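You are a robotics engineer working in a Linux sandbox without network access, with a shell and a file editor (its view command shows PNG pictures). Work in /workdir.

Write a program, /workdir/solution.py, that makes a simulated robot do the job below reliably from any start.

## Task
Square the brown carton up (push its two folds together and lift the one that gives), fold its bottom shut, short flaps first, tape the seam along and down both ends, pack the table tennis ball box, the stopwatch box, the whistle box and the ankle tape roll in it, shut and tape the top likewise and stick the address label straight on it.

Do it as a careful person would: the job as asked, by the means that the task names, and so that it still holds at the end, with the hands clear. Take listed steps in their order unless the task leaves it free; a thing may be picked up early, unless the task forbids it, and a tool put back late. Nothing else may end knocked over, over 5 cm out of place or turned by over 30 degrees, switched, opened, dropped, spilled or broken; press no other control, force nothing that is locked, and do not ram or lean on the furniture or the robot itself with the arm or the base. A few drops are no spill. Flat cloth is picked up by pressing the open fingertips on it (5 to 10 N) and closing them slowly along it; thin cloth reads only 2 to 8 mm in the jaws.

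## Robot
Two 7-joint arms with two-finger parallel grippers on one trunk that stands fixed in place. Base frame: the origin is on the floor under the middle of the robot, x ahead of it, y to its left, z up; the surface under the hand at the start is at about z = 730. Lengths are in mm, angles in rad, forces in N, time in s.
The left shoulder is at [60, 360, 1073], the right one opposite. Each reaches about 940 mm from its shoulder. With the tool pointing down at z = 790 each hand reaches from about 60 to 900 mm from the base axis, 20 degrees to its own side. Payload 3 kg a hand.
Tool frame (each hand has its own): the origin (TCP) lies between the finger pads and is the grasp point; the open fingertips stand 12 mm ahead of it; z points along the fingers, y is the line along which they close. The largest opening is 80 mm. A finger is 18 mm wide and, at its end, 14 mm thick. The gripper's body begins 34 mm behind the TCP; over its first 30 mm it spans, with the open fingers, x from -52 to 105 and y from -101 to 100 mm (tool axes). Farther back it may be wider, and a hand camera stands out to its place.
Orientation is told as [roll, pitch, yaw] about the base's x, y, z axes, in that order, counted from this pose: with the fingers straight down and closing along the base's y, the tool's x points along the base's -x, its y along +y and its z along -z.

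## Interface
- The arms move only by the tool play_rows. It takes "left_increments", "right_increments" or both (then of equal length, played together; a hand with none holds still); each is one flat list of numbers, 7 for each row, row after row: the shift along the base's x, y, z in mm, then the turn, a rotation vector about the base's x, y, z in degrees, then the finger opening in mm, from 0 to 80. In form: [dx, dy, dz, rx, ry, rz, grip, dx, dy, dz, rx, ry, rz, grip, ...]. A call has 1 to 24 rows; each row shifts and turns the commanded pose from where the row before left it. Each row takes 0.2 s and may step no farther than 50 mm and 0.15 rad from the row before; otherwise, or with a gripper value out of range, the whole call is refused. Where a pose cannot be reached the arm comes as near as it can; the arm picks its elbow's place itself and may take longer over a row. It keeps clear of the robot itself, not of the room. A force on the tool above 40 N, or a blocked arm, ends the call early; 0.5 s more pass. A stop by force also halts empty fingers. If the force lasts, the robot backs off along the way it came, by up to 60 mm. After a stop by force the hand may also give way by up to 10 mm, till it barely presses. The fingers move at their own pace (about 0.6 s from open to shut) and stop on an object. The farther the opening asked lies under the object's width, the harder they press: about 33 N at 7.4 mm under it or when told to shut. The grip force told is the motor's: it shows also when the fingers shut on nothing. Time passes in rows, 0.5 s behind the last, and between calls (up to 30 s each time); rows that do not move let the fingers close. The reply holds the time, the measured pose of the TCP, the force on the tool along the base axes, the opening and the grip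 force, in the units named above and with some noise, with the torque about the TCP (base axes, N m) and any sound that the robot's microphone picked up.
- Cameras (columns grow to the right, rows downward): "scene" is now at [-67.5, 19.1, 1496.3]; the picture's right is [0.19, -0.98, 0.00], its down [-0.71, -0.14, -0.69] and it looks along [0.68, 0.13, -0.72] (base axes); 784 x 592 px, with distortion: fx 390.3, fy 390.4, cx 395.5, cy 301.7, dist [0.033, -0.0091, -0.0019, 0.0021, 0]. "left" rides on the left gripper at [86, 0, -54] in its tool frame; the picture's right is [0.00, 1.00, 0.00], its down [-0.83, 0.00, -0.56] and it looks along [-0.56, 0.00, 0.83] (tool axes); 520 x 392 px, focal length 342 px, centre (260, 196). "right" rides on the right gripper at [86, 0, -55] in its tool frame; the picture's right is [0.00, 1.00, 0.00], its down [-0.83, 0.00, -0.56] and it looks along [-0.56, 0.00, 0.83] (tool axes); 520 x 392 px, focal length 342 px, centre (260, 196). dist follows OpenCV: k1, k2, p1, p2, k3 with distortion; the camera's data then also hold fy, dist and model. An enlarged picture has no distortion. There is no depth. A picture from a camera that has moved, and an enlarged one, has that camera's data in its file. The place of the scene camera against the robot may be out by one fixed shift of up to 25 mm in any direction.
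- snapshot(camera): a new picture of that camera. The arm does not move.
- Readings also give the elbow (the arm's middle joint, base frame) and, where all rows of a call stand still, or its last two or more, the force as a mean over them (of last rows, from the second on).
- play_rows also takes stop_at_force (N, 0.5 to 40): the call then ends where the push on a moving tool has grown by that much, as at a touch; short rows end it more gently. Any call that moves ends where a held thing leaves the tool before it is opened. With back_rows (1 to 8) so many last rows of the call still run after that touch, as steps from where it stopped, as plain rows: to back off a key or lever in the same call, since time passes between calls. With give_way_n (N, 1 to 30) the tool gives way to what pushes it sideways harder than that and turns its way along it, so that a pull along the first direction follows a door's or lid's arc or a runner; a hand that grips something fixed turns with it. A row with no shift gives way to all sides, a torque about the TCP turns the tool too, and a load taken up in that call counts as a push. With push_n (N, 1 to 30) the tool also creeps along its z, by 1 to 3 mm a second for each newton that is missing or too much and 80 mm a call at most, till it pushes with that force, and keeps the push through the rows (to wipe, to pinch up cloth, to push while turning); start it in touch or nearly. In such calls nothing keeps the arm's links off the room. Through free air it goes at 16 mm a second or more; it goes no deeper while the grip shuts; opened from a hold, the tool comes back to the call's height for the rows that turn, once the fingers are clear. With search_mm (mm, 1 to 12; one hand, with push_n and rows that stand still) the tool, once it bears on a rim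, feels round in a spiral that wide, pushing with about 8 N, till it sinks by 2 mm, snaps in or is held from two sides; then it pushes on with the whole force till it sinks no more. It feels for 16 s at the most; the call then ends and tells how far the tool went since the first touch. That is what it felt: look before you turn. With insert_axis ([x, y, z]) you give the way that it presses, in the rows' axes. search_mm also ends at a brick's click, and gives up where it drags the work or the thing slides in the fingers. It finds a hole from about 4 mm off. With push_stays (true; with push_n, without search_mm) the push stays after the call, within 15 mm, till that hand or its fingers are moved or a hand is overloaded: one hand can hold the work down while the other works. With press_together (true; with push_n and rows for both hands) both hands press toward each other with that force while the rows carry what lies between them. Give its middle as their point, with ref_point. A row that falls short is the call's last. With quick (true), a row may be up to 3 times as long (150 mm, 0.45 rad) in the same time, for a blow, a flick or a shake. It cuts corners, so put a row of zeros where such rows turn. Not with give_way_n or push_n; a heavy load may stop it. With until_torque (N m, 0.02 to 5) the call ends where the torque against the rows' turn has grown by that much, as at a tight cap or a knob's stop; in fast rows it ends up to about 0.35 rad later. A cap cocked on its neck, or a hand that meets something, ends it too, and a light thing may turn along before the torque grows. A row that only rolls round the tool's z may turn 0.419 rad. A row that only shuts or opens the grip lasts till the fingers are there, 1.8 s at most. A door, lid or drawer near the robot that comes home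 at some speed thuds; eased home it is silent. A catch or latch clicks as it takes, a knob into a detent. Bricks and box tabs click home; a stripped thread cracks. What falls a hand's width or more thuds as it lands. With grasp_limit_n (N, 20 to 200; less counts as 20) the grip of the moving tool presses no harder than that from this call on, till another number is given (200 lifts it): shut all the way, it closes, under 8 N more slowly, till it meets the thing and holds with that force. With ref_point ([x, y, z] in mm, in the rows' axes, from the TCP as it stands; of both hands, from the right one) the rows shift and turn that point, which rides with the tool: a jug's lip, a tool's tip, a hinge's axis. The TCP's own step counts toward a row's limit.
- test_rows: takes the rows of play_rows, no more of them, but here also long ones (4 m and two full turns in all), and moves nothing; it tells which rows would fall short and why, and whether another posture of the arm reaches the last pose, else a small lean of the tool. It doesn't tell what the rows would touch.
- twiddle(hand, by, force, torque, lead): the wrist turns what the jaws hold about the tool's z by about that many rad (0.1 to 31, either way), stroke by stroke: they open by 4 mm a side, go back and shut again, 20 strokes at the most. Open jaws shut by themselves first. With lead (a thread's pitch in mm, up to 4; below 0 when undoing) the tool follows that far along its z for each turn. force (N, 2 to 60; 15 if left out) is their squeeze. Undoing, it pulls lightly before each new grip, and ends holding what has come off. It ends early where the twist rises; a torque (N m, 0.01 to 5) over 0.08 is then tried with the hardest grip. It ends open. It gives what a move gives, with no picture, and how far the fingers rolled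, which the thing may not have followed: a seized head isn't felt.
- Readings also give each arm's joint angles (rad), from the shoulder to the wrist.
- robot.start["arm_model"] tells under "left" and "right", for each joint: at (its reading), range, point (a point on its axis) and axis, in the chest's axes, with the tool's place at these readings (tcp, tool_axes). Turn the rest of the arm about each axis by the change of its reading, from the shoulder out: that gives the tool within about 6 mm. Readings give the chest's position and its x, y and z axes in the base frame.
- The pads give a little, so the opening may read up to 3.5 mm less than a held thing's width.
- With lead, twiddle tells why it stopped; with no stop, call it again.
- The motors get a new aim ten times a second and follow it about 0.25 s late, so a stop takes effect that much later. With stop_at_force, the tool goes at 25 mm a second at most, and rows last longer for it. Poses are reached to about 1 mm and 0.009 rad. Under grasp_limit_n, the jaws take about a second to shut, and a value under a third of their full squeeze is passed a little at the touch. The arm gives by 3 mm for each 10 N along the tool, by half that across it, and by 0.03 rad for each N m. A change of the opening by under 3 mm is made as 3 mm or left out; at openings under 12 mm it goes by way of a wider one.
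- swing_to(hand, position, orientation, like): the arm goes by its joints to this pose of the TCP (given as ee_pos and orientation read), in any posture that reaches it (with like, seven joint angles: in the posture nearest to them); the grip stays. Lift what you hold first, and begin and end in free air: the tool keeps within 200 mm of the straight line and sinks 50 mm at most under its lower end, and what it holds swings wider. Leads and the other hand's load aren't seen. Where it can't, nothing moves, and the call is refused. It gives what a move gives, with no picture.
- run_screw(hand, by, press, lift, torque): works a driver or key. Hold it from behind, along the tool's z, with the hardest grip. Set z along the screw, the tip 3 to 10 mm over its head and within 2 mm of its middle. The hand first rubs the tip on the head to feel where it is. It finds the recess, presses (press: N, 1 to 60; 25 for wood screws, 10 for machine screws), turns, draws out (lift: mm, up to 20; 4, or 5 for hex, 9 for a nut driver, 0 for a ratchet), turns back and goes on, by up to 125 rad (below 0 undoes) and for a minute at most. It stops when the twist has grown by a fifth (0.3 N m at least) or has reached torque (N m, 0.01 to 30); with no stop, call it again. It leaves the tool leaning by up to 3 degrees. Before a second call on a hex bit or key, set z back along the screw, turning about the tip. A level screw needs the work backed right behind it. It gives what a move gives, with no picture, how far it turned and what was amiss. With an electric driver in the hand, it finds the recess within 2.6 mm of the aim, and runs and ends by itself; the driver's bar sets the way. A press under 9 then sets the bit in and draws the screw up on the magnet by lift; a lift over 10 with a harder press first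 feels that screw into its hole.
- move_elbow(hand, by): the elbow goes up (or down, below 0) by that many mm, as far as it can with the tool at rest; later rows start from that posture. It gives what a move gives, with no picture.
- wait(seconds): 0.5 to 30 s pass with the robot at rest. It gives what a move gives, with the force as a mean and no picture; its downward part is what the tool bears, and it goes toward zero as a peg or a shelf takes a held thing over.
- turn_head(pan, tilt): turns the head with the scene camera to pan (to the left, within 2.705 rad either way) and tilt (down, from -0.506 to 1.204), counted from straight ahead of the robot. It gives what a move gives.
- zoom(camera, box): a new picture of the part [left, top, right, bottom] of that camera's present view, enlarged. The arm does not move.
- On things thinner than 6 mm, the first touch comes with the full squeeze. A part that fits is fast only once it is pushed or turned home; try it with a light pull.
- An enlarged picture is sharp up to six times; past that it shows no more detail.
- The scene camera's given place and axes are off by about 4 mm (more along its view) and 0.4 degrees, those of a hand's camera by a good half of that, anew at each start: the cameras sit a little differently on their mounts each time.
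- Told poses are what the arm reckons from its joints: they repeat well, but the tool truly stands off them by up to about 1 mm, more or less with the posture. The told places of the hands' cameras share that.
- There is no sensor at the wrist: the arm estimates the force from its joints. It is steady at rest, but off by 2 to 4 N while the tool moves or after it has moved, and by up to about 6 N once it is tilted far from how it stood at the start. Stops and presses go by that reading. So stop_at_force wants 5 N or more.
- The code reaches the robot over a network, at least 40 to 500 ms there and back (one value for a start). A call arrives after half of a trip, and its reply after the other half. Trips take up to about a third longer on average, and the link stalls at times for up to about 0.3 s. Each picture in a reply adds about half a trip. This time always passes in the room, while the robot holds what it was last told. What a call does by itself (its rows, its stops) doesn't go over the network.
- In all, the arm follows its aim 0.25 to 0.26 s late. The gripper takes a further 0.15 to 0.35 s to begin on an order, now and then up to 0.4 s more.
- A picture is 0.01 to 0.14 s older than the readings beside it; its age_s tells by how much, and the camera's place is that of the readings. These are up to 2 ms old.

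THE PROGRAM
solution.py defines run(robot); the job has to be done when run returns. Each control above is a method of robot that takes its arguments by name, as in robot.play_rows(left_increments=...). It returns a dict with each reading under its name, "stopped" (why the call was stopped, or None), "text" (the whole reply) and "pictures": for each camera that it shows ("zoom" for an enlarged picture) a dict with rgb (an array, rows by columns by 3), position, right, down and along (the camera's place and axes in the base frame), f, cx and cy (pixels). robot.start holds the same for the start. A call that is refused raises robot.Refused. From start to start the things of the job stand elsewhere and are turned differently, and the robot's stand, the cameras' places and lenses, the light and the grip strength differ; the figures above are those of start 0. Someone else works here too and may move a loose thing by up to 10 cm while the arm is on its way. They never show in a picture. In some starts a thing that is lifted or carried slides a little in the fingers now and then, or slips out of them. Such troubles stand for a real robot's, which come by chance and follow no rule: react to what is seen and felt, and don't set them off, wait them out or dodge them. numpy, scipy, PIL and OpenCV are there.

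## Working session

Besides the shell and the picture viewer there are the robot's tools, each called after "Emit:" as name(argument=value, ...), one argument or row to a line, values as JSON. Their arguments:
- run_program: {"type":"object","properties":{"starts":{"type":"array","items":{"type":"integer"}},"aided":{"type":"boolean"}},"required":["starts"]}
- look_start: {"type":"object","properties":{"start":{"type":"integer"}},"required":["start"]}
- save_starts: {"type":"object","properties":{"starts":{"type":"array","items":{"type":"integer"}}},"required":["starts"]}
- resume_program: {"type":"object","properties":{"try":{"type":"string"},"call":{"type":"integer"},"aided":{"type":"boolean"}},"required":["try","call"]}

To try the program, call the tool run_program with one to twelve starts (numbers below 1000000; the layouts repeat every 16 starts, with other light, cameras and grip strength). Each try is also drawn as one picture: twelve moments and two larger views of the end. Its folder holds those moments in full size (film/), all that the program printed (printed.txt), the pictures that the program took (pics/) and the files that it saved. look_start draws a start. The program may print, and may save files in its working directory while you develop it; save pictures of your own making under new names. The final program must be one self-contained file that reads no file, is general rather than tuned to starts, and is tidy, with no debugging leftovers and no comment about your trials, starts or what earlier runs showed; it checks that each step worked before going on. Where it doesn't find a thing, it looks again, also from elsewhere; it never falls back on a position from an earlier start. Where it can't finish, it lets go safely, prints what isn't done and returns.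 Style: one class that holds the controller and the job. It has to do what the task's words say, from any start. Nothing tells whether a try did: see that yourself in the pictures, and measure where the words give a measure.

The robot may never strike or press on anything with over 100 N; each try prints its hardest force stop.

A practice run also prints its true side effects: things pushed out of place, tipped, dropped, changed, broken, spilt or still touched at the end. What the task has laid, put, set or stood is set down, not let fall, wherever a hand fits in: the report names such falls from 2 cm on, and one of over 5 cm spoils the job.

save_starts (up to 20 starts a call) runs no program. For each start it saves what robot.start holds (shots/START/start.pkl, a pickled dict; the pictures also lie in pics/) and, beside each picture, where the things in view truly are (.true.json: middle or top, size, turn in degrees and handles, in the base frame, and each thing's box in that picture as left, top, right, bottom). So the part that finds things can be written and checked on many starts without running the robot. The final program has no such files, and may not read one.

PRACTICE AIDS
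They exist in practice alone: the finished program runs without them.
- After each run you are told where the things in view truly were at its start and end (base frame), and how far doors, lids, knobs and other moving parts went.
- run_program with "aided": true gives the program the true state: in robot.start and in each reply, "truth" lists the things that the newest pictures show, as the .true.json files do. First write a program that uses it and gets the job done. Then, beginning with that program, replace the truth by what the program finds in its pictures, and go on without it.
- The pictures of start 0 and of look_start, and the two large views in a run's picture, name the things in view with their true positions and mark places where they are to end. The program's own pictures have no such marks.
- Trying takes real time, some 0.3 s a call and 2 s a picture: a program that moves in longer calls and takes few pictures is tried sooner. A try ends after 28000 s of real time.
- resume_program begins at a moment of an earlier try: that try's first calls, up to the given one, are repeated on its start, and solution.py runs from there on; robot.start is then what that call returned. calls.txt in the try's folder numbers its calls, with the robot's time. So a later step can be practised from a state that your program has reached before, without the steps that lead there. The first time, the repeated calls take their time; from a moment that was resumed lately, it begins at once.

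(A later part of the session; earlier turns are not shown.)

View /workdir/v/m.png

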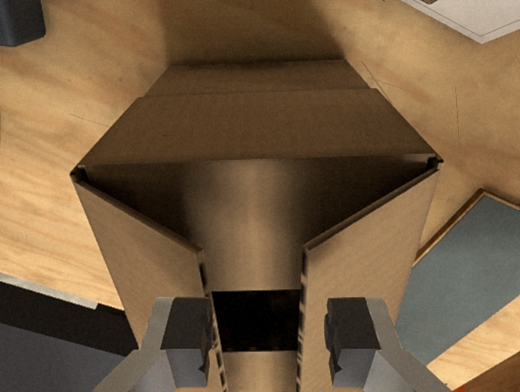

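```bash
cd /workdir && wc -l job.py && sed -n 1,420p job.py
```

```text
1178 job.py
"""Set up a flat carton, tape its bottom, pack it, tape its top and label it.

Poses are 4 x 4 matrices in the base frame; lengths are in mm and angles in degrees. The frame of the
standing carton lies midway between the creases of its upper short flaps, with x along the seam, away
from the robot. All things are found in the scene camera's pictures by fitting their edges.
"""
import itertools
from collections import namedtuple
from functools import partial

import cv2
import numpy as np
from scipy.ndimage import map_coordinates
from scipy.optimize import least_squares
from scipy.spatial.transform import Rotation

View = namedtuple("View", "rgb origin axes focal centre")
Fit = namedtuple("Fit", "score pose shear")
Good = namedtuple("Good", "name colour size lean height shove")

TABLE = 730.0
BOARD = 740.0
GUN_HEIGHT = 769.0
LABEL_HEIGHT = 805.0
LABEL_SIZE = (114, 76, 0.3)
FLAT_SIZE = (384, 264, 40)
CREASE_UPTURNED = 908.0
CREASE_UPRIGHT = 829.0
SAFE_HEIGHT = 1050.0
ELBOW_LIMIT = 365.0  # Farther out, the left elbow is raised to keep it off the wall.

# The hand only fits into the middle of the carton, so it leans to set a good down off the middle, with
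# the TCP at the given height, and shoves it on with the back of a finger (first lean, last lean, height).
GOODS = (Good("table tennis ball box", "blue", (125, 42, 42), 20, 779, (-8, 0, 778)),
         Good("stopwatch box", "green", (85, 52, 30), -9, 778, (24, 6, 772)),
         Good("whistle box", "yellow", (60, 40, 28), 4, 773, None),
         Good("ankle tape roll", "white", (54, 54, 38), 0, 798, None))

HANDS = ("left", "right")
SIDES = (1, -1)
DOWN = np.diag([-1.0, 1.0, -1.0, 1.0])
HOME_JOINTS = [-0.1, -0.45, 0.15, 2.5, 0.05, 1.1, 0.0]
BLACK_BOX = ((-41, 0, -64), (22, 32, 36))
HAND_PARTS = (BLACK_BOX, ((0, 0, -72), (44, 204, 76)), ((65, 0, -69), (92, 32, 32)), ((0, 0, -190), (90, 90, 160)))
CORNERS = np.array(list(itertools.product((-0.5, 0.5), repeat=3)))


class Trouble(Exception):
    """A step did not go as it should."""


# Geometry

def sin(degrees):
    return np.sin(np.radians(degrees))


def cos(degrees):
    return np.cos(np.radians(degrees))


def shift(x=0.0, y=0.0, z=0.0):
    pose = np.eye(4)
    pose[:3, 3] = x, y, z
    return pose


def turn(axis, degrees):
    pose = np.eye(4)
    i, j = {"x": (1, 2), "y": (2, 0), "z": (0, 1)}[axis]
    pose[i, i] = pose[j, j] = cos(degrees)
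    pose[j, i], pose[i, j] = sin(degrees), -sin(degrees)
    return pose


def placed(x, y, z, yaw):
    return shift(x, y, z) @ turn("z", yaw)


def upright(azimuth):
    """Tool orientation with the fingers down and the camera toward the azimuth."""
    return turn("z", azimuth - 180) @ DOWN


def yaw_of(pose):
    return np.degrees(np.arctan2(pose[1, 0], pose[0, 0]))


def between(first, last, part):
    """The level pose that lies this part of the way from first to last."""
    swing = yaw_of(np.linalg.inv(first) @ last)
    return placed(*(first + (last - first) * part)[:3, 3], yaw_of(first) + swing * part)


def apart(first, second):
    return np.linalg.norm((first - second)[:3, 3])


def apply(pose, points):
    return np.asarray(points, float) @ pose[:3, :3].T + pose[:3, 3]


def local(pose, points):
    return (np.asarray(points, float) - pose[:3, 3]) @ pose[:3, :3]


def grid(*axes):
    return np.stack(np.meshgrid(*axes, indexing="ij"), -1).reshape(-1, len(axes))


def block_points(pose, size):
    return apply(pose, grid(*[np.linspace(-side / 2, side / 2, int(side / 14) + 2) for side in size]))


def block_clearance(points, pose, size):
    """Distance from a block to the nearest of the points; below 0 if one lies inside."""
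    beyond = np.abs(local(pose, points)) - np.divide(size, 2)
    return (np.linalg.norm(np.maximum(beyond, 0), axis=1) + np.minimum(beyond.max(1), 0)).min(initial=100)


def hand_clearance(points, pose, grip):
    points = points[np.linalg.norm(points - apply(pose, (0, 0, -100)), axis=1) < 200]
    fingers = [((0, side * (grip + thick) / 2, z), (19, thick, 12))
               for side in SIDES for thick, z in ((15, 6), (19, -6), (23, -18), (26, -30))]
    return min(block_clearance(points, pose @ shift(*middle), size) for middle, size in (*HAND_PARTS, *fingers))


# Shapes of the things, as blocks (pose, size) and as short lines along their edges

def side_blocks(pose, long, upper=0, lower=0):
    """One wall with its lower and upper flap; x runs along the wall, y into the carton and z up."""
    length, half = (220, 51) if long else (160, 47)
    return [(pose, (length, 3.5, 2 * half))] + [
        (pose @ shift(z=end * half) @ turn("x", -end * angle) @ shift(z=end * 40.75), (length - 5, 3.5, 81.5))
        for end, angle in ((-1, lower), (1, upper))]


def flat_blocks():
    """The flat carton on the table, with x from the fold of the upper short wall to the other fold."""
    layer = (side_blocks(shift(-190, 0, -1) @ turn("y", -2) @ shift(80) @ turn("x", 90), False)
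             + side_blocks(shift(80, 0, 4.5) @ turn("x", 90), True))
    return [(shift(z=6.3) @ turn("y", half) @ pose, size) for half in (0, 180) for pose, size in layer]


def carton_blocks(flaps, lower):
    """The standing carton, with its near, far, left and right upper flaps folded in by these angles."""
    blocks = []
    for yaw, long, angle in zip((-90, 90, 180, 0), (False, False, True, True), flaps):
        blocks += side_blocks(turn("z", yaw) @ shift(0, -81.75 if long else -111.75, -47), long, angle, lower)
    return blocks


def gun_blocks(pose):
    """Handle, roll and roller of the tape gun; x runs from the middle of the handle toward the roller."""
    return [(pose @ shift(5), (128, 22, 28)), (pose @ shift(215, -25, 0), (70, 50, 56))] + [
        (pose @ shift(131, 25) @ turn("z", yaw), (106, 44, 54)) for yaw in (0, 45, 90, 135)]


def gun_grasp(pose):
    """The hand on the tape gun, leaning back so far that the handle's end bears on it and the gun cannot droop."""
    return pose @ shift(55) @ turn("y", -17) @ DOWN


def hidden(points, blocks, eye):
    result = np.zeros(len(points), bool)
    for pose, size in blocks:
        start = local(pose, points)
        way = local(pose, eye) - start + 1e-9
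        half = np.divide(size, 2) - 0.1
        limits = np.array([(-half - start) / way, (half - start) / way])
        result |= np.maximum(limits.min(0).max(1), 0) < limits.max(0).min(1)
    return result


def block_lines(blocks, eye, spacing=6.0, others=()):
    """Short pieces of those edges of the blocks that neither they nor the others hide from the eye."""
    lines = []
    for pose, size in blocks:
        for first, last in itertools.combinations(CORNERS * size, 2):
            length = np.linalg.norm(last - first)
            if np.count_nonzero(last - first) == 1 and length > spacing:
                along = (last - first) / length
                points = first + np.outer(np.arange(spacing / 2, length, spacing), along)
                lines.append(apply(pose, np.stack([points, points + along], 1)))
    lines = np.concatenate(lines)
    return lines[~hidden(lines[:, 0], [*blocks, *others], eye)]


def circle_lines(x, y, z, radius):
    angles = np.arange(0, 360, 240 / radius)[:, None] + (0, 1)
    return np.stack([x + radius * cos(angles), y + radius * sin(angles), np.full_like(angles, z)], -1)


def gun_lines(eye):
    return np.concatenate([circle_lines(131, 25.3, 25.7, 54), circle_lines(131, 25.3, 25.7, 36.6),
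                           circle_lines(237, -36, 27, 12), block_lines([(shift(5), (126, 19, 27))], eye)])


def box_lines(size, eye):
    return block_lines([(np.eye(4), size)], eye, 4)


def roll_lines(eye):
    foot = circle_lines(0, 0, -19, 27)
    return np.concatenate([circle_lines(0, 0, 19, 27), circle_lines(0, 0, 19, 14.5),
                           foot[foot[:, 0, :2] @ eye[:2] > 27 ** 2]])


# Pictures

def make_view(picture, fix=(0, 0, 0, 0, 0, 0)):
    """A picture with its camera, moved by the shift and the rotation vector in fix."""
    axes = Rotation.from_rotvec(fix[3:], degrees=True).apply([picture[key] for key in ("right", "down", "along")])
    return View(np.ascontiguousarray(picture["rgb"]), np.add(picture["position"], fix[:3]), axes, picture["f"],
                np.array([picture["cx"], picture["cy"]]) - 0.5)


def project(view, points):
    seen = (points - view.origin) @ view.axes.T
    return seen[..., :2] / np.maximum(seen[..., 2:], 5) * view.focal + view.centre


def unproject(view, pixels, height):
    rays = (pixels - view.centre) / view.focal @ view.axes[:2] + view.axes[2]
    return view.origin + rays * (height - view.origin[2]) / rays[..., 2:]


def top_view(view, image, pose, xs, ys):
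    """The image resampled on the xy plane of the pose, with rows along xs and columns along ys."""
    pixels = project(view, apply(pose, grid(xs, ys, [0]))).reshape(len(xs), len(ys), 2)
    return cv2.remap(image, pixels.astype(np.float32), None, cv2.INTER_LINEAR)


def colour_mask(view, colour):
    red, green, blue = np.moveaxis(cv2.GaussianBlur(view.rgb.astype(np.float32), (0, 0), 1.0), 2, 0) + 6
    return {"blue": (red < 0.6 * blue) & (green < 0.8 * blue),
            "green": (red < 0.68 * green) & (blue < 0.82 * green),
            "yellow": (green - blue > 0.47 * red) & (green < 1.05 * red) & (green > 0.68 * red),
            "red": (green < 0.45 * red) & (green - blue < 0.14 * red),
            "brown": (blue < 0.72 * red) & (green > 0.55 * red) & (green < 0.95 * red)}[colour].astype(np.uint8)


def blobs(mask, smallest):
    """Outlines of the patches that are at least so many pixels wide, largest first."""
    outlines = cv2.findContours(mask, cv2.RETR_EXTERNAL, cv2.CHAIN_APPROX_NONE)[0]
    disc = cv2.getStructuringElement(cv2.MORPH_ELLIPSE, (int(smallest) | 1,) * 2)
    solid = cv2.morphologyEx(cv2.drawContours(mask.copy(), outlines, -1, 1, -1), cv2.MORPH_OPEN, disc)
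    outlines = cv2.findContours(solid, cv2.RETR_EXTERNAL, cv2.CHAIN_APPROX_NONE)[0]
    return [outline[:, 0] for outline in sorted(outlines, key=cv2.contourArea, reverse=True)]


def edge_maps(view):
    """For each of three blurs, the strength (0 to 1) of the picture's edges in eight directions."""
    image = cv2.GaussianBlur(view.rgb.astype(np.float32), (0, 0), 0.9)
    across, down = cv2.Sobel(image, -1, 1, 0) / 8, cv2.Sobel(image, -1, 0, 1) / 8
    slopes = np.array([np.linalg.norm(across * float(sin(angle)) - down * float(cos(angle)), axis=2)
                       for angle in np.arange(0, 180, 22.5)]) / (cv2.blur(image.mean(2), (41, 41)) + 25)
    slopes = np.maximum(slopes - np.roll(slopes, 4, 0), 0)
    slopes /= slopes + 0.04
    return {blur: np.array([cv2.GaussianBlur(layer, (0, 0), blur) for layer in slopes]) for blur in (4, 2, 0.7)}


def support(view, layers, lines, points):
    """Mean strength, at the points, of edges that run like the lines."""
    along = project(view, lines[:, 1]) - project(view, lines[:, 0])
    layer = np.round(np.arctan2(along[:, 1], along[:, 0]) * 8 / np.pi) % 8
    columns, rows = np.moveaxis(project(view, points), -1, 0)
    return map_coordinates(layers, np.broadcast_arrays(layer, rows, columns), order=1).mean(-1)


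def fit_lines(view, maps, lines, place, guess, steps, reach):
    """Score and parameters, within reach of the guess, at which place(parameters, points) puts the lines on edges."""
    best = np.array(guess, float)
    counts = np.ceil(np.divide(reach, steps))
    for blur, scale in ((4, 1), (2, 0.5), (0.7, 0.25), (0.7, 0.1), (0.7, 0.04)):
        now = np.stack([place(best[None], lines[:, end])[0] for end in (0, 1)], 1)
        trials = best + grid(*[np.arange(-count, count + 1) for count in counts]) * steps * scale
        scores = np.concatenate([support(view, maps[blur], now, place(part, lines[:, 0]))
                                 for part in np.array_split(trials, len(trials) // 300 + 1)])
        best, counts = trials[scores.argmax()], 2 * (counts > 0)
    return scores.max(), best


def fit_pose(view, maps, shape, pose, reach, swing, shear=0):
    """Slide, turn and shear a thing on its level, from the pose on; shape(eye) gives its lines."""
    def place(trials, points):
        dx, dy, yaw, skew = trials.T[..., None]
        x, y = points[:, 0] + points[:, 1] * sin(skew), points[:, 1] * cos(skew)
        return np.stack(np.broadcast_arrays(dx + x * cos(yaw) - y * sin(yaw), dy + x * sin(yaw) + y * cos(yaw),
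                                            points[:, 2] + pose[2, 3]), -1)

    lines = shape(local(pose, view.origin))
    step = 7 * np.linalg.norm(pose[:3, 3] - view.origin) / view.focal
    angle = np.degrees(step / np.linalg.norm(lines[:, 0, :2], axis=1).mean())
    score, (x, y, yaw, skew) = fit_lines(view, maps, lines, place, (*pose[:2, 3], yaw_of(pose), 0),
                                         (step, step, angle, 2 * angle), (reach, reach, swing, shear))
    return Fit(score, placed(x, y, pose[2, 3], yaw), skew)


def best_fit(fits):
    return max(fits, key=lambda fit: fit.score, default=Fit(0, None, 0))


def fit_black_box(view, tool):
    """Score, true place and pixel of the black box on a hand."""
    pose = tool @ shift(*BLACK_BOX[0])
    lines = block_lines([(pose, BLACK_BOX[1])], view.origin, 2)
    score, offset = fit_lines(view, edge_maps(view), lines,
                              lambda trials, points: points + (trials @ view.axes[:2])[:, None],
                              (0, 0), (1.5, 1.5), (48, 48))
    return score, pose[:3, 3], project(view, pose[:3, 3] + offset @ view.axes[:2])


def flap_angle(view, maps, carton, flaps, lower, index):
    """The angle by which one upper flap is seen to be folded in; of two that look alike, the one expected."""
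    def score(angle):
        blocks = [(carton @ pose, size)
                  for pose, size in carton_blocks([*flaps[:index], angle, *flaps[index + 1:]], lower)]
        lines = block_lines([blocks[3 * index + 2]], view.origin, others=blocks)
        weight = np.sqrt(len(lines)) * (1.4 if abs(angle - flaps[index]) < 7 else 1)
        return (support(view, maps[2], lines, lines[:, 0]) - 0.12) * weight if len(lines) else 0

    return max(range(-8, 92, 2), key=score)


def guess_flat(view):
    """Poses at which the flat carton may lie, told by the two dark slots between its flaps."""
    grey = view.rgb.mean(2).astype(np.float32)
    dark = np.minimum(1 - grey / (cv2.morphologyEx(grey, cv2.MORPH_CLOSE, np.ones((9, 9))) + 1), 0.4)
    layers = np.dstack([dark, colour_mask(view, "brown")])
    span = np.arange(-440, 441, 2.5)
    guesses = []
    for yaw in np.arange(-135, 45, 1.5):
        pose = placed(570, -20, TABLE + 10, yaw)
        dark, brown = cv2.split(top_view(view, layers, pose, span, span))
        line = cv2.blur(dark, (13, 2))
        slots = np.min([np.roll(line, offset, 1) for offset in (-43, -29, 29, 43)], 0)
        score = (slots - cv2.blur(dark, (33, 3))) * (cv2.blur(brown, (95, 120)) > 0.85)
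        row, column = np.unravel_index(score.argmax(), score.shape)
        guesses.append((score[row, column], pose @ shift(span[row] - 1, span[column], -10)))
    guesses.sort(key=lambda guess: -guess[0])
    return [slot @ turn("z", way) @ shift(30) for _, slot in guesses[:10] for way in (0, 180)]


def guess_gun(view):
    """Poses at which the tape gun may lie, told by its red hub and its red handle."""
    outlines = [unproject(view, outline, GUN_HEIGHT + 20)[:, :2].astype(np.float32)
                for outline in blobs(colour_mask(view, "red"), view.focal / 90)[:5]]
    parts = [(np.array(middle), max(size)) for middle, size, _ in map(cv2.minAreaRect, outlines)]
    return [placed(*hub, GUN_HEIGHT, np.degrees(np.arctan2(*(hub - handle)[::-1])) - 6.5) @ shift(-135, -23)
            for (hub, width), (handle, length) in itertools.permutations(parts, 2)
            if 55 < width < 100 < length < 200 and 100 < np.linalg.norm(hub - handle) < 170]


def guess_label(view):
    """Pose at which the label may lie: a white patch with the dark feeder showing below it."""
    xs, ys = np.arange(380, 1000, 4.0), np.arange(-460, 461, 4.0)
    picture = top_view(view, view.rgb, shift(z=LABEL_HEIGHT), xs, ys).astype(np.float32)
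    contrast = cv2.blur(picture[..., 2], (17, 27))[20:] - 1.5 * cv2.blur(picture[..., 0], (15, 7))[:-20]
    row, column = np.unravel_index(contrast.argmax(), contrast.shape)
    return [placed(xs[row + 20], ys[column], LABEL_HEIGHT, yaw) for yaw in (-30, 0, 30)]


def guess_box(view, colour, height):
    """Poses at which a box of this colour may stand, with its middle at the height."""
    mask = cv2.morphologyEx(colour_mask(view, colour), cv2.MORPH_CLOSE, np.ones((5, 5)))
    return [placed(*unproject(view, outline.mean(0), height), yaw)
            for outline in blobs(mask, view.focal / 80)[:3] for yaw in range(0, 180, 30)]


def guess_roll(view, height, xs, ys):
    """Pose at which the roll may stand, with its middle at the height: a white ring round a dark core."""
    white = np.log(top_view(view, view.rgb.min(2), shift(z=height + 19), xs, ys) + np.float32(20))
    ring = np.min([np.roll(white, (round(10 * cos(angle)), round(10 * sin(angle))), (0, 1))
                   for angle in range(0, 360, 30)], 0)
    contrast = 1.5 * ring - cv2.dilate(white, np.ones((7, 7)))
    row, column = np.unravel_index(contrast.argmax(), contrast.shape)
    return [shift(xs[row], ys[column], height)]


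def table_front(view):
    """The x of the table's near edge, where the bright wood begins."""
    xs = np.arange(100, 700, 2.0)
    wood = top_view(view, view.rgb[..., 0] * colour_mask(view, "brown"), shift(z=TABLE), xs, np.arange(-450, 451, 4.0))
    light = np.percentile(wood, 80, axis=1)
    return xs[np.argmax(light > 0.77 * np.percentile(light, 92))]


def table_clutter(view, front):
    """Points on the outlines of all that lies on the table and is not brown."""
    xs, ys = np.arange(front + 10, 1100, 3.0), np.arange(-560, 600, 3.0)
    covered = top_view(view, 1 - colour_mask(view, "brown"), shift(z=BOARD), xs, ys)
    covered = cv2.dilate(cv2.morphologyEx(covered, cv2.MORPH_OPEN, np.ones((7, 5))), np.ones((2, 2)))
    rows, columns = np.nonzero(covered - cv2.erode(covered, np.ones((3, 3))))
    return np.column_stack([xs[rows], ys[columns], np.full(len(rows), BOARD)])[::2]


def taped_part(view, pose, xs):
    """How much of the x axis of the pose is covered by tape, which is more orange than the card beside it."""
    picture = top_view(view, view.rgb, pose, xs, np.arange(-60, 61, 4.0)) + np.float32(5)
    orange = np.log(picture[..., 0] / picture[..., 2])
    card = np.minimum(np.median(orange[:, :6], 1), np.median(orange[:, -6:], 1))
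    return np.mean(np.median(orange[:, 13:18], 1) > card + 0.17)


class Packer:
    """The controller of the two arms and the job that they do."""

    def __init__(self, robot):
        self.robot = robot
        self.state = robot.start
        self.aim = {hand: self.tool(hand) for hand in HANDS}
        self.grip = dict.fromkeys(HANDS, 80.0)
        self.taken_from = {}
        self.fix = np.zeros(6)
        self.scene = None
        self.front = None
        self.clutter = None
        self.obstacles = {}
        self.site = None
```

```bash
cd /workdir && sed -n 420,820p job.py
```

```text
        self.site = None
        self.room_made = False
        self.carton = None
        self.shear = 0.0
        self.flaps = [0, 0, 0, 0]

    # Moving

    def tool(self, hand):
        pose = shift(*self.state[hand + "_ee_pos"])
        pose[:3, :3] = Rotation.from_euler("xyz", self.state[hand + "_orientation"]).as_matrix()
        return pose @ DOWN

    def width(self, hand):
        return self.state[hand + "_gripper_width"]

    def move(self, left=None, right=None, speed=40, hold=0, **options):
        """Lead the hands through waypoints, each a pose or (pose, opening), by at most `speed` mm a row.

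        Returns whether stop_at_force ended the move; any other stop is trouble.
        """
        paths = {hand: path if isinstance(path, list) else [path]
                 for hand, path in zip(HANDS, (left, right)) if path is not None}
        rows = {hand: [] for hand in paths}
        for waypoints in zip(*paths.values()):
            steps = []
            for hand, waypoint in zip(paths, waypoints):
                pose, self.grip[hand] = waypoint if isinstance(waypoint, tuple) else (waypoint, self.grip[hand])
                spin = Rotation.from_matrix(pose[:3, :3] @ self.aim[hand][:3, :3].T).as_rotvec(degrees=True)
                steps.append(np.r_[(pose - self.aim[hand])[:3, 3], spin])
                self.aim[hand] = pose
            count = int(max(max(np.linalg.norm(step[:3]) / speed, np.linalg.norm(step[3:]) / 8) for step in steps)) + 1
            for hand, step in zip(paths, steps):
                rows[hand] += [[*step / count, self.grip[hand]]] * count
        for hand in rows:
            rows[hand] += [[0] * 6 + [self.grip[hand]]] * hold
        while any(rows.values()):
            count = self.rows_at_once(rows)
            if self.play({hand: rows[hand][:count] for hand in rows}, options):
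                return True
            rows = {hand: rows[hand][count:] for hand in rows}
        return False

    def rows_at_once(self, rows):
        """Few where the left hand turns, since its elbow then swings out, fastest with the wrist straight."""
        if "left" not in rows:
            return 24
        turned = np.linalg.norm(np.array(rows["left"])[:24, 3:6], axis=1).cumsum()
        most = 9 if abs(self.state["left_joint angles"][5]) < 0.3 else 200 if "right" in rows else 45
        return max(np.count_nonzero(turned < most), 2)

    def play(self, rows, options):
        if "left" in rows and self.state["left_elbow"][1] > max(ELBOW_LIMIT, self.state["left_ee_pos"][1]):
            self.robot.move_elbow(hand="left", by=100)
        self.state = self.robot.play_rows(
            **{hand + "_increments": np.ravel(rows[hand]).astype(float).tolist() for hand in rows}, **options)
        stop = self.state["stopped"] or ("a pose is out of reach" if "out of reach" in self.state["text"] else None)
        if stop:
            self.aim.update({hand: self.tool(hand) for hand in rows})
            if "as much as was asked" not in self.state["text"]:
                raise Trouble(stop)
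        return bool(stop)

    def move_both(self, pairs, **options):
        return self.move(*map(list, zip(*pairs)), **options)

    def carry(self, stages):
        """Move both hands through stages of (pairs, speed); go on after one stop, and back out after a second."""
        way = []
        for pairs, speed in stages:
            for last_try in (False, True):
                try:
                    self.move_both(pairs, speed=speed)
                    way += pairs
                    break
                except Trouble:
                    reached = np.argmin([sum(apart(pose, self.aim[hand]) for (pose, _), hand in zip(pair, HANDS))
                                         for pair in pairs])
                    way, pairs, speed = way + pairs[:reached], pairs[reached:], speed / 2
                    if last_try:
                        for pair in way[::-1]:
                            self.move_both([pair], speed=15)
                        raise

    def set_grip(self, hand, opening, **options):
        self.move(**{hand: (self.aim[hand], opening)}, hold=2, **options)

    def home(self, *hands):
        """Lift the hands straight up and swing them aside, into a posture with the elbows well placed."""
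        for hand in hands or HANDS:
            rise = SAFE_HEIGHT - self.aim[hand][2, 3]
            if rise > 5:
                self.move(**{hand: shift(z=rise) @ self.aim[hand]})
        for hand in hands or HANDS:
            pose = shift(450, 330 if hand == "left" else -330, 1080) @ DOWN
            if not np.allclose(pose, self.aim[hand]):
                try:
                    self.swing(hand, pose)
                except self.robot.Refused:
                    self.move(**{hand: pose})
                    self.swing(hand, pose)

    def swing(self, hand, pose):
        self.state = self.robot.swing_to(hand=hand, position=pose[:3, 3].tolist(), orientation=[0, 0, 0],
                                         like=HOME_JOINTS)
        self.aim[hand] = self.tool(hand) if self.state["stopped"] else pose
        if self.state["stopped"]:
            raise Trouble(self.state["stopped"])

    def put_back(self, hand):
        """Set what the hand holds down where it was taken from."""
        pose = self.taken_from.pop(hand)
        self.move(**{hand: [shift(z=max(1000 - self.aim[hand][2, 3], 0)) @ self.aim[hand], shift(z=220) @ pose]})
        self.aim[hand] = self.tool(hand)
        self.move(**{hand: shift(z=25) @ pose})
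        self.move(**{hand: pose}, speed=5, stop_at_force=9)
        self.set_grip(hand, min(self.width(hand) + 24, 80))
        self.move(**{hand: shift(z=120) @ self.aim[hand]})

    def let_go(self):
        """Free both hands of whatever they touch or hold and take them out of the way."""
        for hand in HANDS:
            if hand in self.taken_from and self.width(hand) > 10:
                self.put_back(hand)
            else:
                self.taken_from.pop(hand, None)
                self.set_grip(hand, max(self.grip[hand], 20))
            self.home(hand)

    # Looking

    def zoom(self, point, half_width):
        """An enlarged picture from the scene camera of the surroundings of a point."""
        view = make_view(self.scene, self.fix)
        size = np.array(view.rgb.shape[1::-1])
        half = size * min(half_width * view.focal / np.linalg.norm(point - view.origin) / size[0], 0.5)
        middle = np.clip(project(view, np.array(point, float)), half, size - half)
        box = np.r_[middle - half, middle + half].astype(int).tolist()
        return self.robot.zoom(camera="scene", box=box)["pictures"]["zoom"]

    def look(self, point=(560, 40, TABLE), half_width=640):
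        return make_view(self.zoom(point, half_width), self.fix)

    def wrist_view(self, hand):
        return make_view(self.robot.snapshot(camera=hand)["pictures"][hand])

    def calibrate(self):
        """Find where the scene camera truly is by showing it the black box on each hand."""
        sights = []
        for x, y, z, tilt, azimuth in ((470, 170, 1000, 45, 90), (min(self.front + 330, 640), 110, 890, 55, 60)):
            self.move_both([[shift(x, side * y, z) @ turn("x", -side * tilt) @ upright(side * azimuth)
                             for side in SIDES]])
            for hand in HANDS:
                picture = self.zoom(apply(self.tool(hand), BLACK_BOX[0]), 125)
                score, place, pixel = fit_black_box(make_view(picture), self.tool(hand))
                if score > 0.3:
                    sights.append((picture, place, pixel))
        self.home()

        def misses(fix):
            return np.concatenate([project(make_view(picture, fix), place) - pixel for picture, place, pixel in sights])

        if len(sights) < 3:
            raise Trouble("the scene camera does not see the hands")
        fix = least_squares(lambda fix: np.r_[misses(fix) / 1.4, fix[:3] / 12, fix[3:] / 0.3], np.zeros(6)).x
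        if np.abs(misses(fix)).max() > 8:
            raise Trouble("the scene camera's pictures do not fit the hands")
        self.fix = fix

    def find(self, name, guess, shape, least, half_width, reach=15, swing=15):
        """Pose of a thing: spotted in a wide picture, measured in a close one."""
        for wide in (640, 820):
            view = self.look(half_width=wide)
            maps = edge_maps(view)
            fit = best_fit(fit_pose(view, maps, shape, pose, reach, swing) for pose in guess(view))
            if fit.score > 0:
                view = self.look(fit.pose[:3, 3], half_width)
                fit = fit_pose(view, edge_maps(view), shape, fit.pose, 8, min(swing, 4))
            if fit.score > least:
                return fit.pose
        raise Trouble(f"the {name} is not to be seen")

    def find_flat(self):
        return self.find("flat carton", guess_flat, partial(block_lines, flat_blocks()), 0.3, 300, 5, 2)

    def find_gun(self):
        pose = self.find("tape gun", guess_gun, gun_lines, 0.45, 300, 15, 6)
        self.obstacles["gun"] = gun_blocks(pose)
        return pose

    def find_label(self):
        pose = self.find("address label", guess_label, partial(box_lines, LABEL_SIZE), 0.55, 150)
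        self.obstacles["feeder"] = [(pose @ shift(12), (140, 76, 1)), (pose @ shift(25, 0, -52), (118, 120, 48))]
        return pose

    def find_good(self, good):
        """Pose of a good on its board, and the shape to look for."""
        height = BOARD + good.size[2] / 2
        if good.colour == "white":
            area = np.arange(self.front - 30, self.front + 480, 2.0), np.arange(-500, 660, 2.0)
            guess, shape, swing = lambda view: guess_roll(view, height, *area), roll_lines, 0
        else:
            guess, shape, swing = lambda view: guess_box(view, good.colour, height), partial(box_lines, good.size), 15
        pose = self.find(good.name, guess, shape, 0.42, 200, 24, swing)
        self.obstacles[good] = [(pose, good.size)]
        return pose, shape

    def still_there(self, hand, shape, pose):
        """Whether the hand's camera sees a thing at the pose rather than beside it."""
        view = self.wrist_view(hand)
        maps = edge_maps(view)
        here = fit_pose(view, maps, shape, pose, 5, 0).score
        return here > max(0.22, 0.8 * fit_pose(view, maps, shape, pose, 45, 0).score)

    def find_carton(self, folded=(), shear=0):
        """Measure the standing carton, and the angles of the flaps with these numbers, starting from its last pose."""
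        lower = 0 if self.carton[2, 3] > CREASE_UPRIGHT + 1 else 90

        def shape(eye):
            return block_lines(carton_blocks(self.flaps, lower), eye, 9)

        for half_width, reach, swing in ((270, 16, 6 + shear / 2), (520, 120, 45)):
            view = self.look(apply(self.carton, (0, 0, -25)), half_width)
            maps = edge_maps(view)
            fit = fit_pose(view, maps, shape, self.carton, reach, swing, shear * (reach < 100))
            if reach > 100:
                view = self.look(apply(fit.pose, (0, 0, -25)), 270)
                maps = edge_maps(view)
            for index in folded:
                self.flaps[index] = flap_angle(view, maps, fit.pose, self.flaps, lower, index)
            fit = fit_pose(view, maps, shape, fit.pose, 4, 2 + shear / 4, shear)
            if fit.score > 0.34:
                self.carton, self.shear = fit.pose, fit.shear
                return view
        raise Trouble("the carton is not to be seen standing as it should")

    def obstacle_points(self, without=None):
        return np.concatenate([self.clutter] + [block_points(*block) for name, blocks in self.obstacles.items()
                                                if name != without for block in blocks])

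    def roomiest(self, places, pairs_at, wish, enough=15):
        """The place, near the wish, at which the hands keep clearest of all that stands about."""
        points = self.obstacle_points()

        def worth(place):
            room = min(hand_clearance(points, *waypoint) for pair in pairs_at(place) for waypoint in pair)
            return min(room, enough) - 0.02 * np.linalg.norm(place[:2, 3] - wish)

        return max(places, key=worth)

    # Setting the carton up

    def survey(self):
        self.robot.turn_head(pan=0.0, tilt=0.85)
        self.home()
        self.scene = self.robot.snapshot(camera="scene")["pictures"]["scene"]
        self.front = table_front(self.look())
        self.calibrate()
        self.take_stock()

    def take_stock(self):
        """Note what stands where and choose the site at which the carton is worked on."""
        view = self.look()
        self.front = table_front(view)
        self.clutter = table_clutter(view, self.front)
        self.find_gun()
        self.find_label()
        for good in GOODS:
            self.find_good(good)
        x = np.clip(585, self.front + 104, self.front + 300)
        sites = [placed(x, y, CREASE_UPTURNED, np.interp(x, (555, 612), (27, 15))) for y in range(-100, 61, 8)]
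        self.site = self.roomiest(sites, lambda site: [self.wall_hold(site, part / 6, 0) for part in range(7)], (x, -20))

    def line_up(self):
        """Slide the flat carton to where there is room for a hand at each fold; returns its pose."""
        places = [placed(self.front + x, y, TABLE, -90) for x in range(140, 201, 12) for y in range(-150, 111, 4)]
        places = [place for place in places if block_clearance(self.clutter, place, FLAT_SIZE) > 0] or places
        goal = self.roomiest(places, lambda flat: [self.fold_hold(flat, 0, 2, -6, 6, 6),
                                                   self.fold_hold(flat, 0, 30, 7, 6, 20)],
                             (560, self.site[1, 3]), 12)
        points = self.obstacle_points()

        def room(flat):
            return min(hand_clearance(points, *waypoint) for waypoint in self.fold_hold(flat, 0, 2, -6, 6, 6))

        for _ in range(6):
            flat = self.find_flat()
            swing = yaw_of(np.linalg.inv(flat) @ goal)
            if apart(flat, goal) < 15 and abs(swing) < 3 and room(flat) > min(room(goal) - 2.5, 3):
                return flat
            self.drag(self.drag_path(flat, goal, min(1, 56 / max(abs(swing), 1))))
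        raise Trouble("the flat carton does not slide into place")

    def make_room(self, flat):
        """Ease the boards a little apart with the flat carton if they leave no room for a finger at each fold."""
        beside = self.clutter[abs(self.clutter[:, 0] - flat[0, 3] + 20) < 30, 1] - flat[1, 3]
        gaps = [(side * beside)[side * beside > 0].min(initial=400) - 190 for side in SIDES]
        if sum(gaps) > 50 or self.room_made:
            return False
        self.room_made = True
        push = min(34 - sum(gaps) / 2, 26)
        self.drag([flat, *(shift(y=side * (gap + push)) @ flat for side, gap in zip(SIDES, gaps)), flat])
        return True

    def drag_path(self, flat, goal, part):
        """Poses that take the flat carton this part of the way to the goal, round the clutter."""
        swing = yaw_of(np.linalg.inv(flat) @ goal) * part
        offsets = grid(range(-72, 73, 6), range(-48, 49, 6))
        path = [flat]
        for done in np.linspace(0, part, int(abs(swing) / 7) + 3)[1:]:
            wish = between(flat, goal, done)
            places = [shift(*offset) @ wish for offset in offsets if wish[0, 3] + offset[0] > self.front + 90]
            path.append(goal if done == 1 else max(places, key=lambda place: (
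                min(block_clearance(self.clutter, place, FLAT_SIZE), 8) - 0.03 * apart(place, wish)
                - 0.02 * apart(place, path[-1]))))
        return path

    def drag(self, path):
        """Press on the flat carton with both hands and slide it along the path."""
        across = turn("z", -yaw_of(between(path[0], path[-1], 0.5)))

        def press(place, height):
            return [(place @ across @ shift(0, side * 108, height) @ upright(side * 90), 0) for side in SIDES]

        self.move_both([press(path[0], 170), press(path[0], 35)])
        self.move_both([press(path[0], 18)], speed=2)
        self.move_both([press(place, 18) for place in path[1:]], speed=10)
        self.move_both([press(path[-1], 170)])
        self.home()

    @staticmethod
    def fold_pair(pose, reach, squeeze, left_tilt, right_tilt):
        """The hands with their fingertips in two opposite folds, which lie at +reach and -reach from the pose."""
        reach = np.multiply(reach, 1 - squeeze / np.linalg.norm(reach))
        return [(pose @ shift(*side * reach) @ turn("x", -side * tilt) @ upright(side * 90) @ shift(9, 0, -11), 26)
                for side, tilt in zip(SIDES, (left_tilt, right_tilt))]

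    def fold_hold(self, flat, long_angle, short_angle, squeeze, left_tilt, right_tilt, rise=0):
        """The hands on the folds of the lying carton, its two lower walls raised by these angles."""
        left = 220 * np.array([0, cos(long_angle), sin(long_angle)])
        right = 160 * np.array([0, -cos(short_angle), sin(short_angle)])
        middle = flat @ turn("z", 90) @ shift(-20, 0, 3.7 + rise + (left + right)[2] / 2)
        return self.fold_pair(middle, (left - right) / 2, squeeze, left_tilt, right_tilt)

    def diamond_hold(self, flat, stand, roll, lift=12, slack=0):
        """The hands on the folds of the opened carton, rolled by this angle on its way to the stand.

        As they give it slack to spring open, they tip up over the things beside it.
        """
        height = lift + 163.5 * cos(roll) + 151 * sin(roll)
        middle = between(flat @ turn("z", 90) @ shift(-20), stand, roll / 90) @ shift(z=height) @ turn("y", roll)
        pair = self.fold_pair(middle, (0, 77.8, -2.2), 4 - slack, 64 + roll / 6, 88)
        return [(pose @ shift(0, -side * 25, 12) @ turn("x", -side * min(slack, 25)) @ shift(0, side * 25, -12), grip)
                for side, (pose, grip) in zip(SIDES, pair)]

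    def square_up(self):
        """Push the folds together, lift the one that gives, bend the corners past square and stand the tube up."""
        flat = self.line_up()
        if self.make_room(flat):
            self.take_stock()
            flat = self.line_up()
        lying = partial(self.fold_hold, flat)
        stands = [shift(self.site[0, 3] + x, y, TABLE) for x in (-15, 0, 15) for y in range(-100, 81, 6)]
        stand = self.roomiest(stands, lambda place: [self.diamond_hold(flat, place, *hold) for hold in (
            (60, 12, 0), (90, 0, 0), (90, 0, 15), (90, 0, 60))], self.site[:2, 3])
        rolled = partial(self.diamond_hold, flat, stand)
        self.carry([
            ([lying(0, 2, -6, 6, 6, 150), lying(0, 2, -6, 6, 6, 15)], 40),
            ([lying(0, angle, squeeze, 6, 6) for angle, squeeze in ((2, -6), (2, 8), (5, 10), (10, 11))], 5),
            ([lying(0, 20, 9, 6, 12), lying(0, 30, 7, 6, 20), lying(0, 40, 6, 6, 25), lying(3, 48, 5, 10, 30)], 10),
            *(([lying(*hold)], 10) for hold in ((8, 56, 4, 20, 35), (14, 64, 4, 32, 42), (19, 71, 3, 42, 42))),
            ([lying(24, 76, 3, 50, 50), lying(30, 81, 3, 56, 56)], 12),
            ([lying(38, 85, 3, 60, 60), lying(46.6, 88.4, 3, 64, 64), lying(46.6, 88.4, 4, 64, 88)], 12),
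            ([rolled(roll) for roll in range(0, 91, 9)] + [rolled(90, lift=0)], 17)])
        self.move_both([rolled(90, 0, 12), rolled(90, 0, 25), rolled(90, 0, 60), rolled(90, 20, 80)], speed=8)
        self.move_both([rolled(90, 170, 95)])
        self.home()
        self.carton = placed(*stand[:2, 3], CREASE_UPTURNED, 51)
        self.find_carton(shear=16)

    def bring_to_site(self):
        """Carry the open carton by its two long flaps to the site, with the seam pointing away from the robot."""
        upturned = self.carton[2, 3] > CREASE_UPRIGHT + 1
        for _ in range(3):
            self.find_carton(shear=16 * upturned)
            start, skew = self.carton, self.shear
            goal = placed(*self.site[:2, 3], start[2, 3], yaw_of(self.site))
            if apart(start, goal) < 12 and abs(yaw_of(start) - yaw_of(goal)) < 3 + abs(skew) / 2:
                return

            def pinch(part, rise, opening):
                lean = skew * (1 - part / 2)
                return [(between(start, goal, part) @ shift(side * (70 + 81.8 * sin(lean)), side * 81.8 * cos(lean), 72 + rise)
                         @ upright(90 - 90 * side), opening) for side in SIDES]

            self.move_both([pinch(0, 80, 36), pinch(0, 30, 36)])
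            self.move_both([pinch(0, 0, 36)], speed=15)
            self.move_both([pinch(0, 0, 0)], hold=3, grasp_limit_n=20)
            if min(map(self.width, HANDS)) < 1:
                raise Trouble("the fingers missed a long flap")
            self.move_both([pinch(part, 5, 0) for part in np.linspace(0, 1, 12)] + [pinch(1, 0, 0)], speed=21)
```

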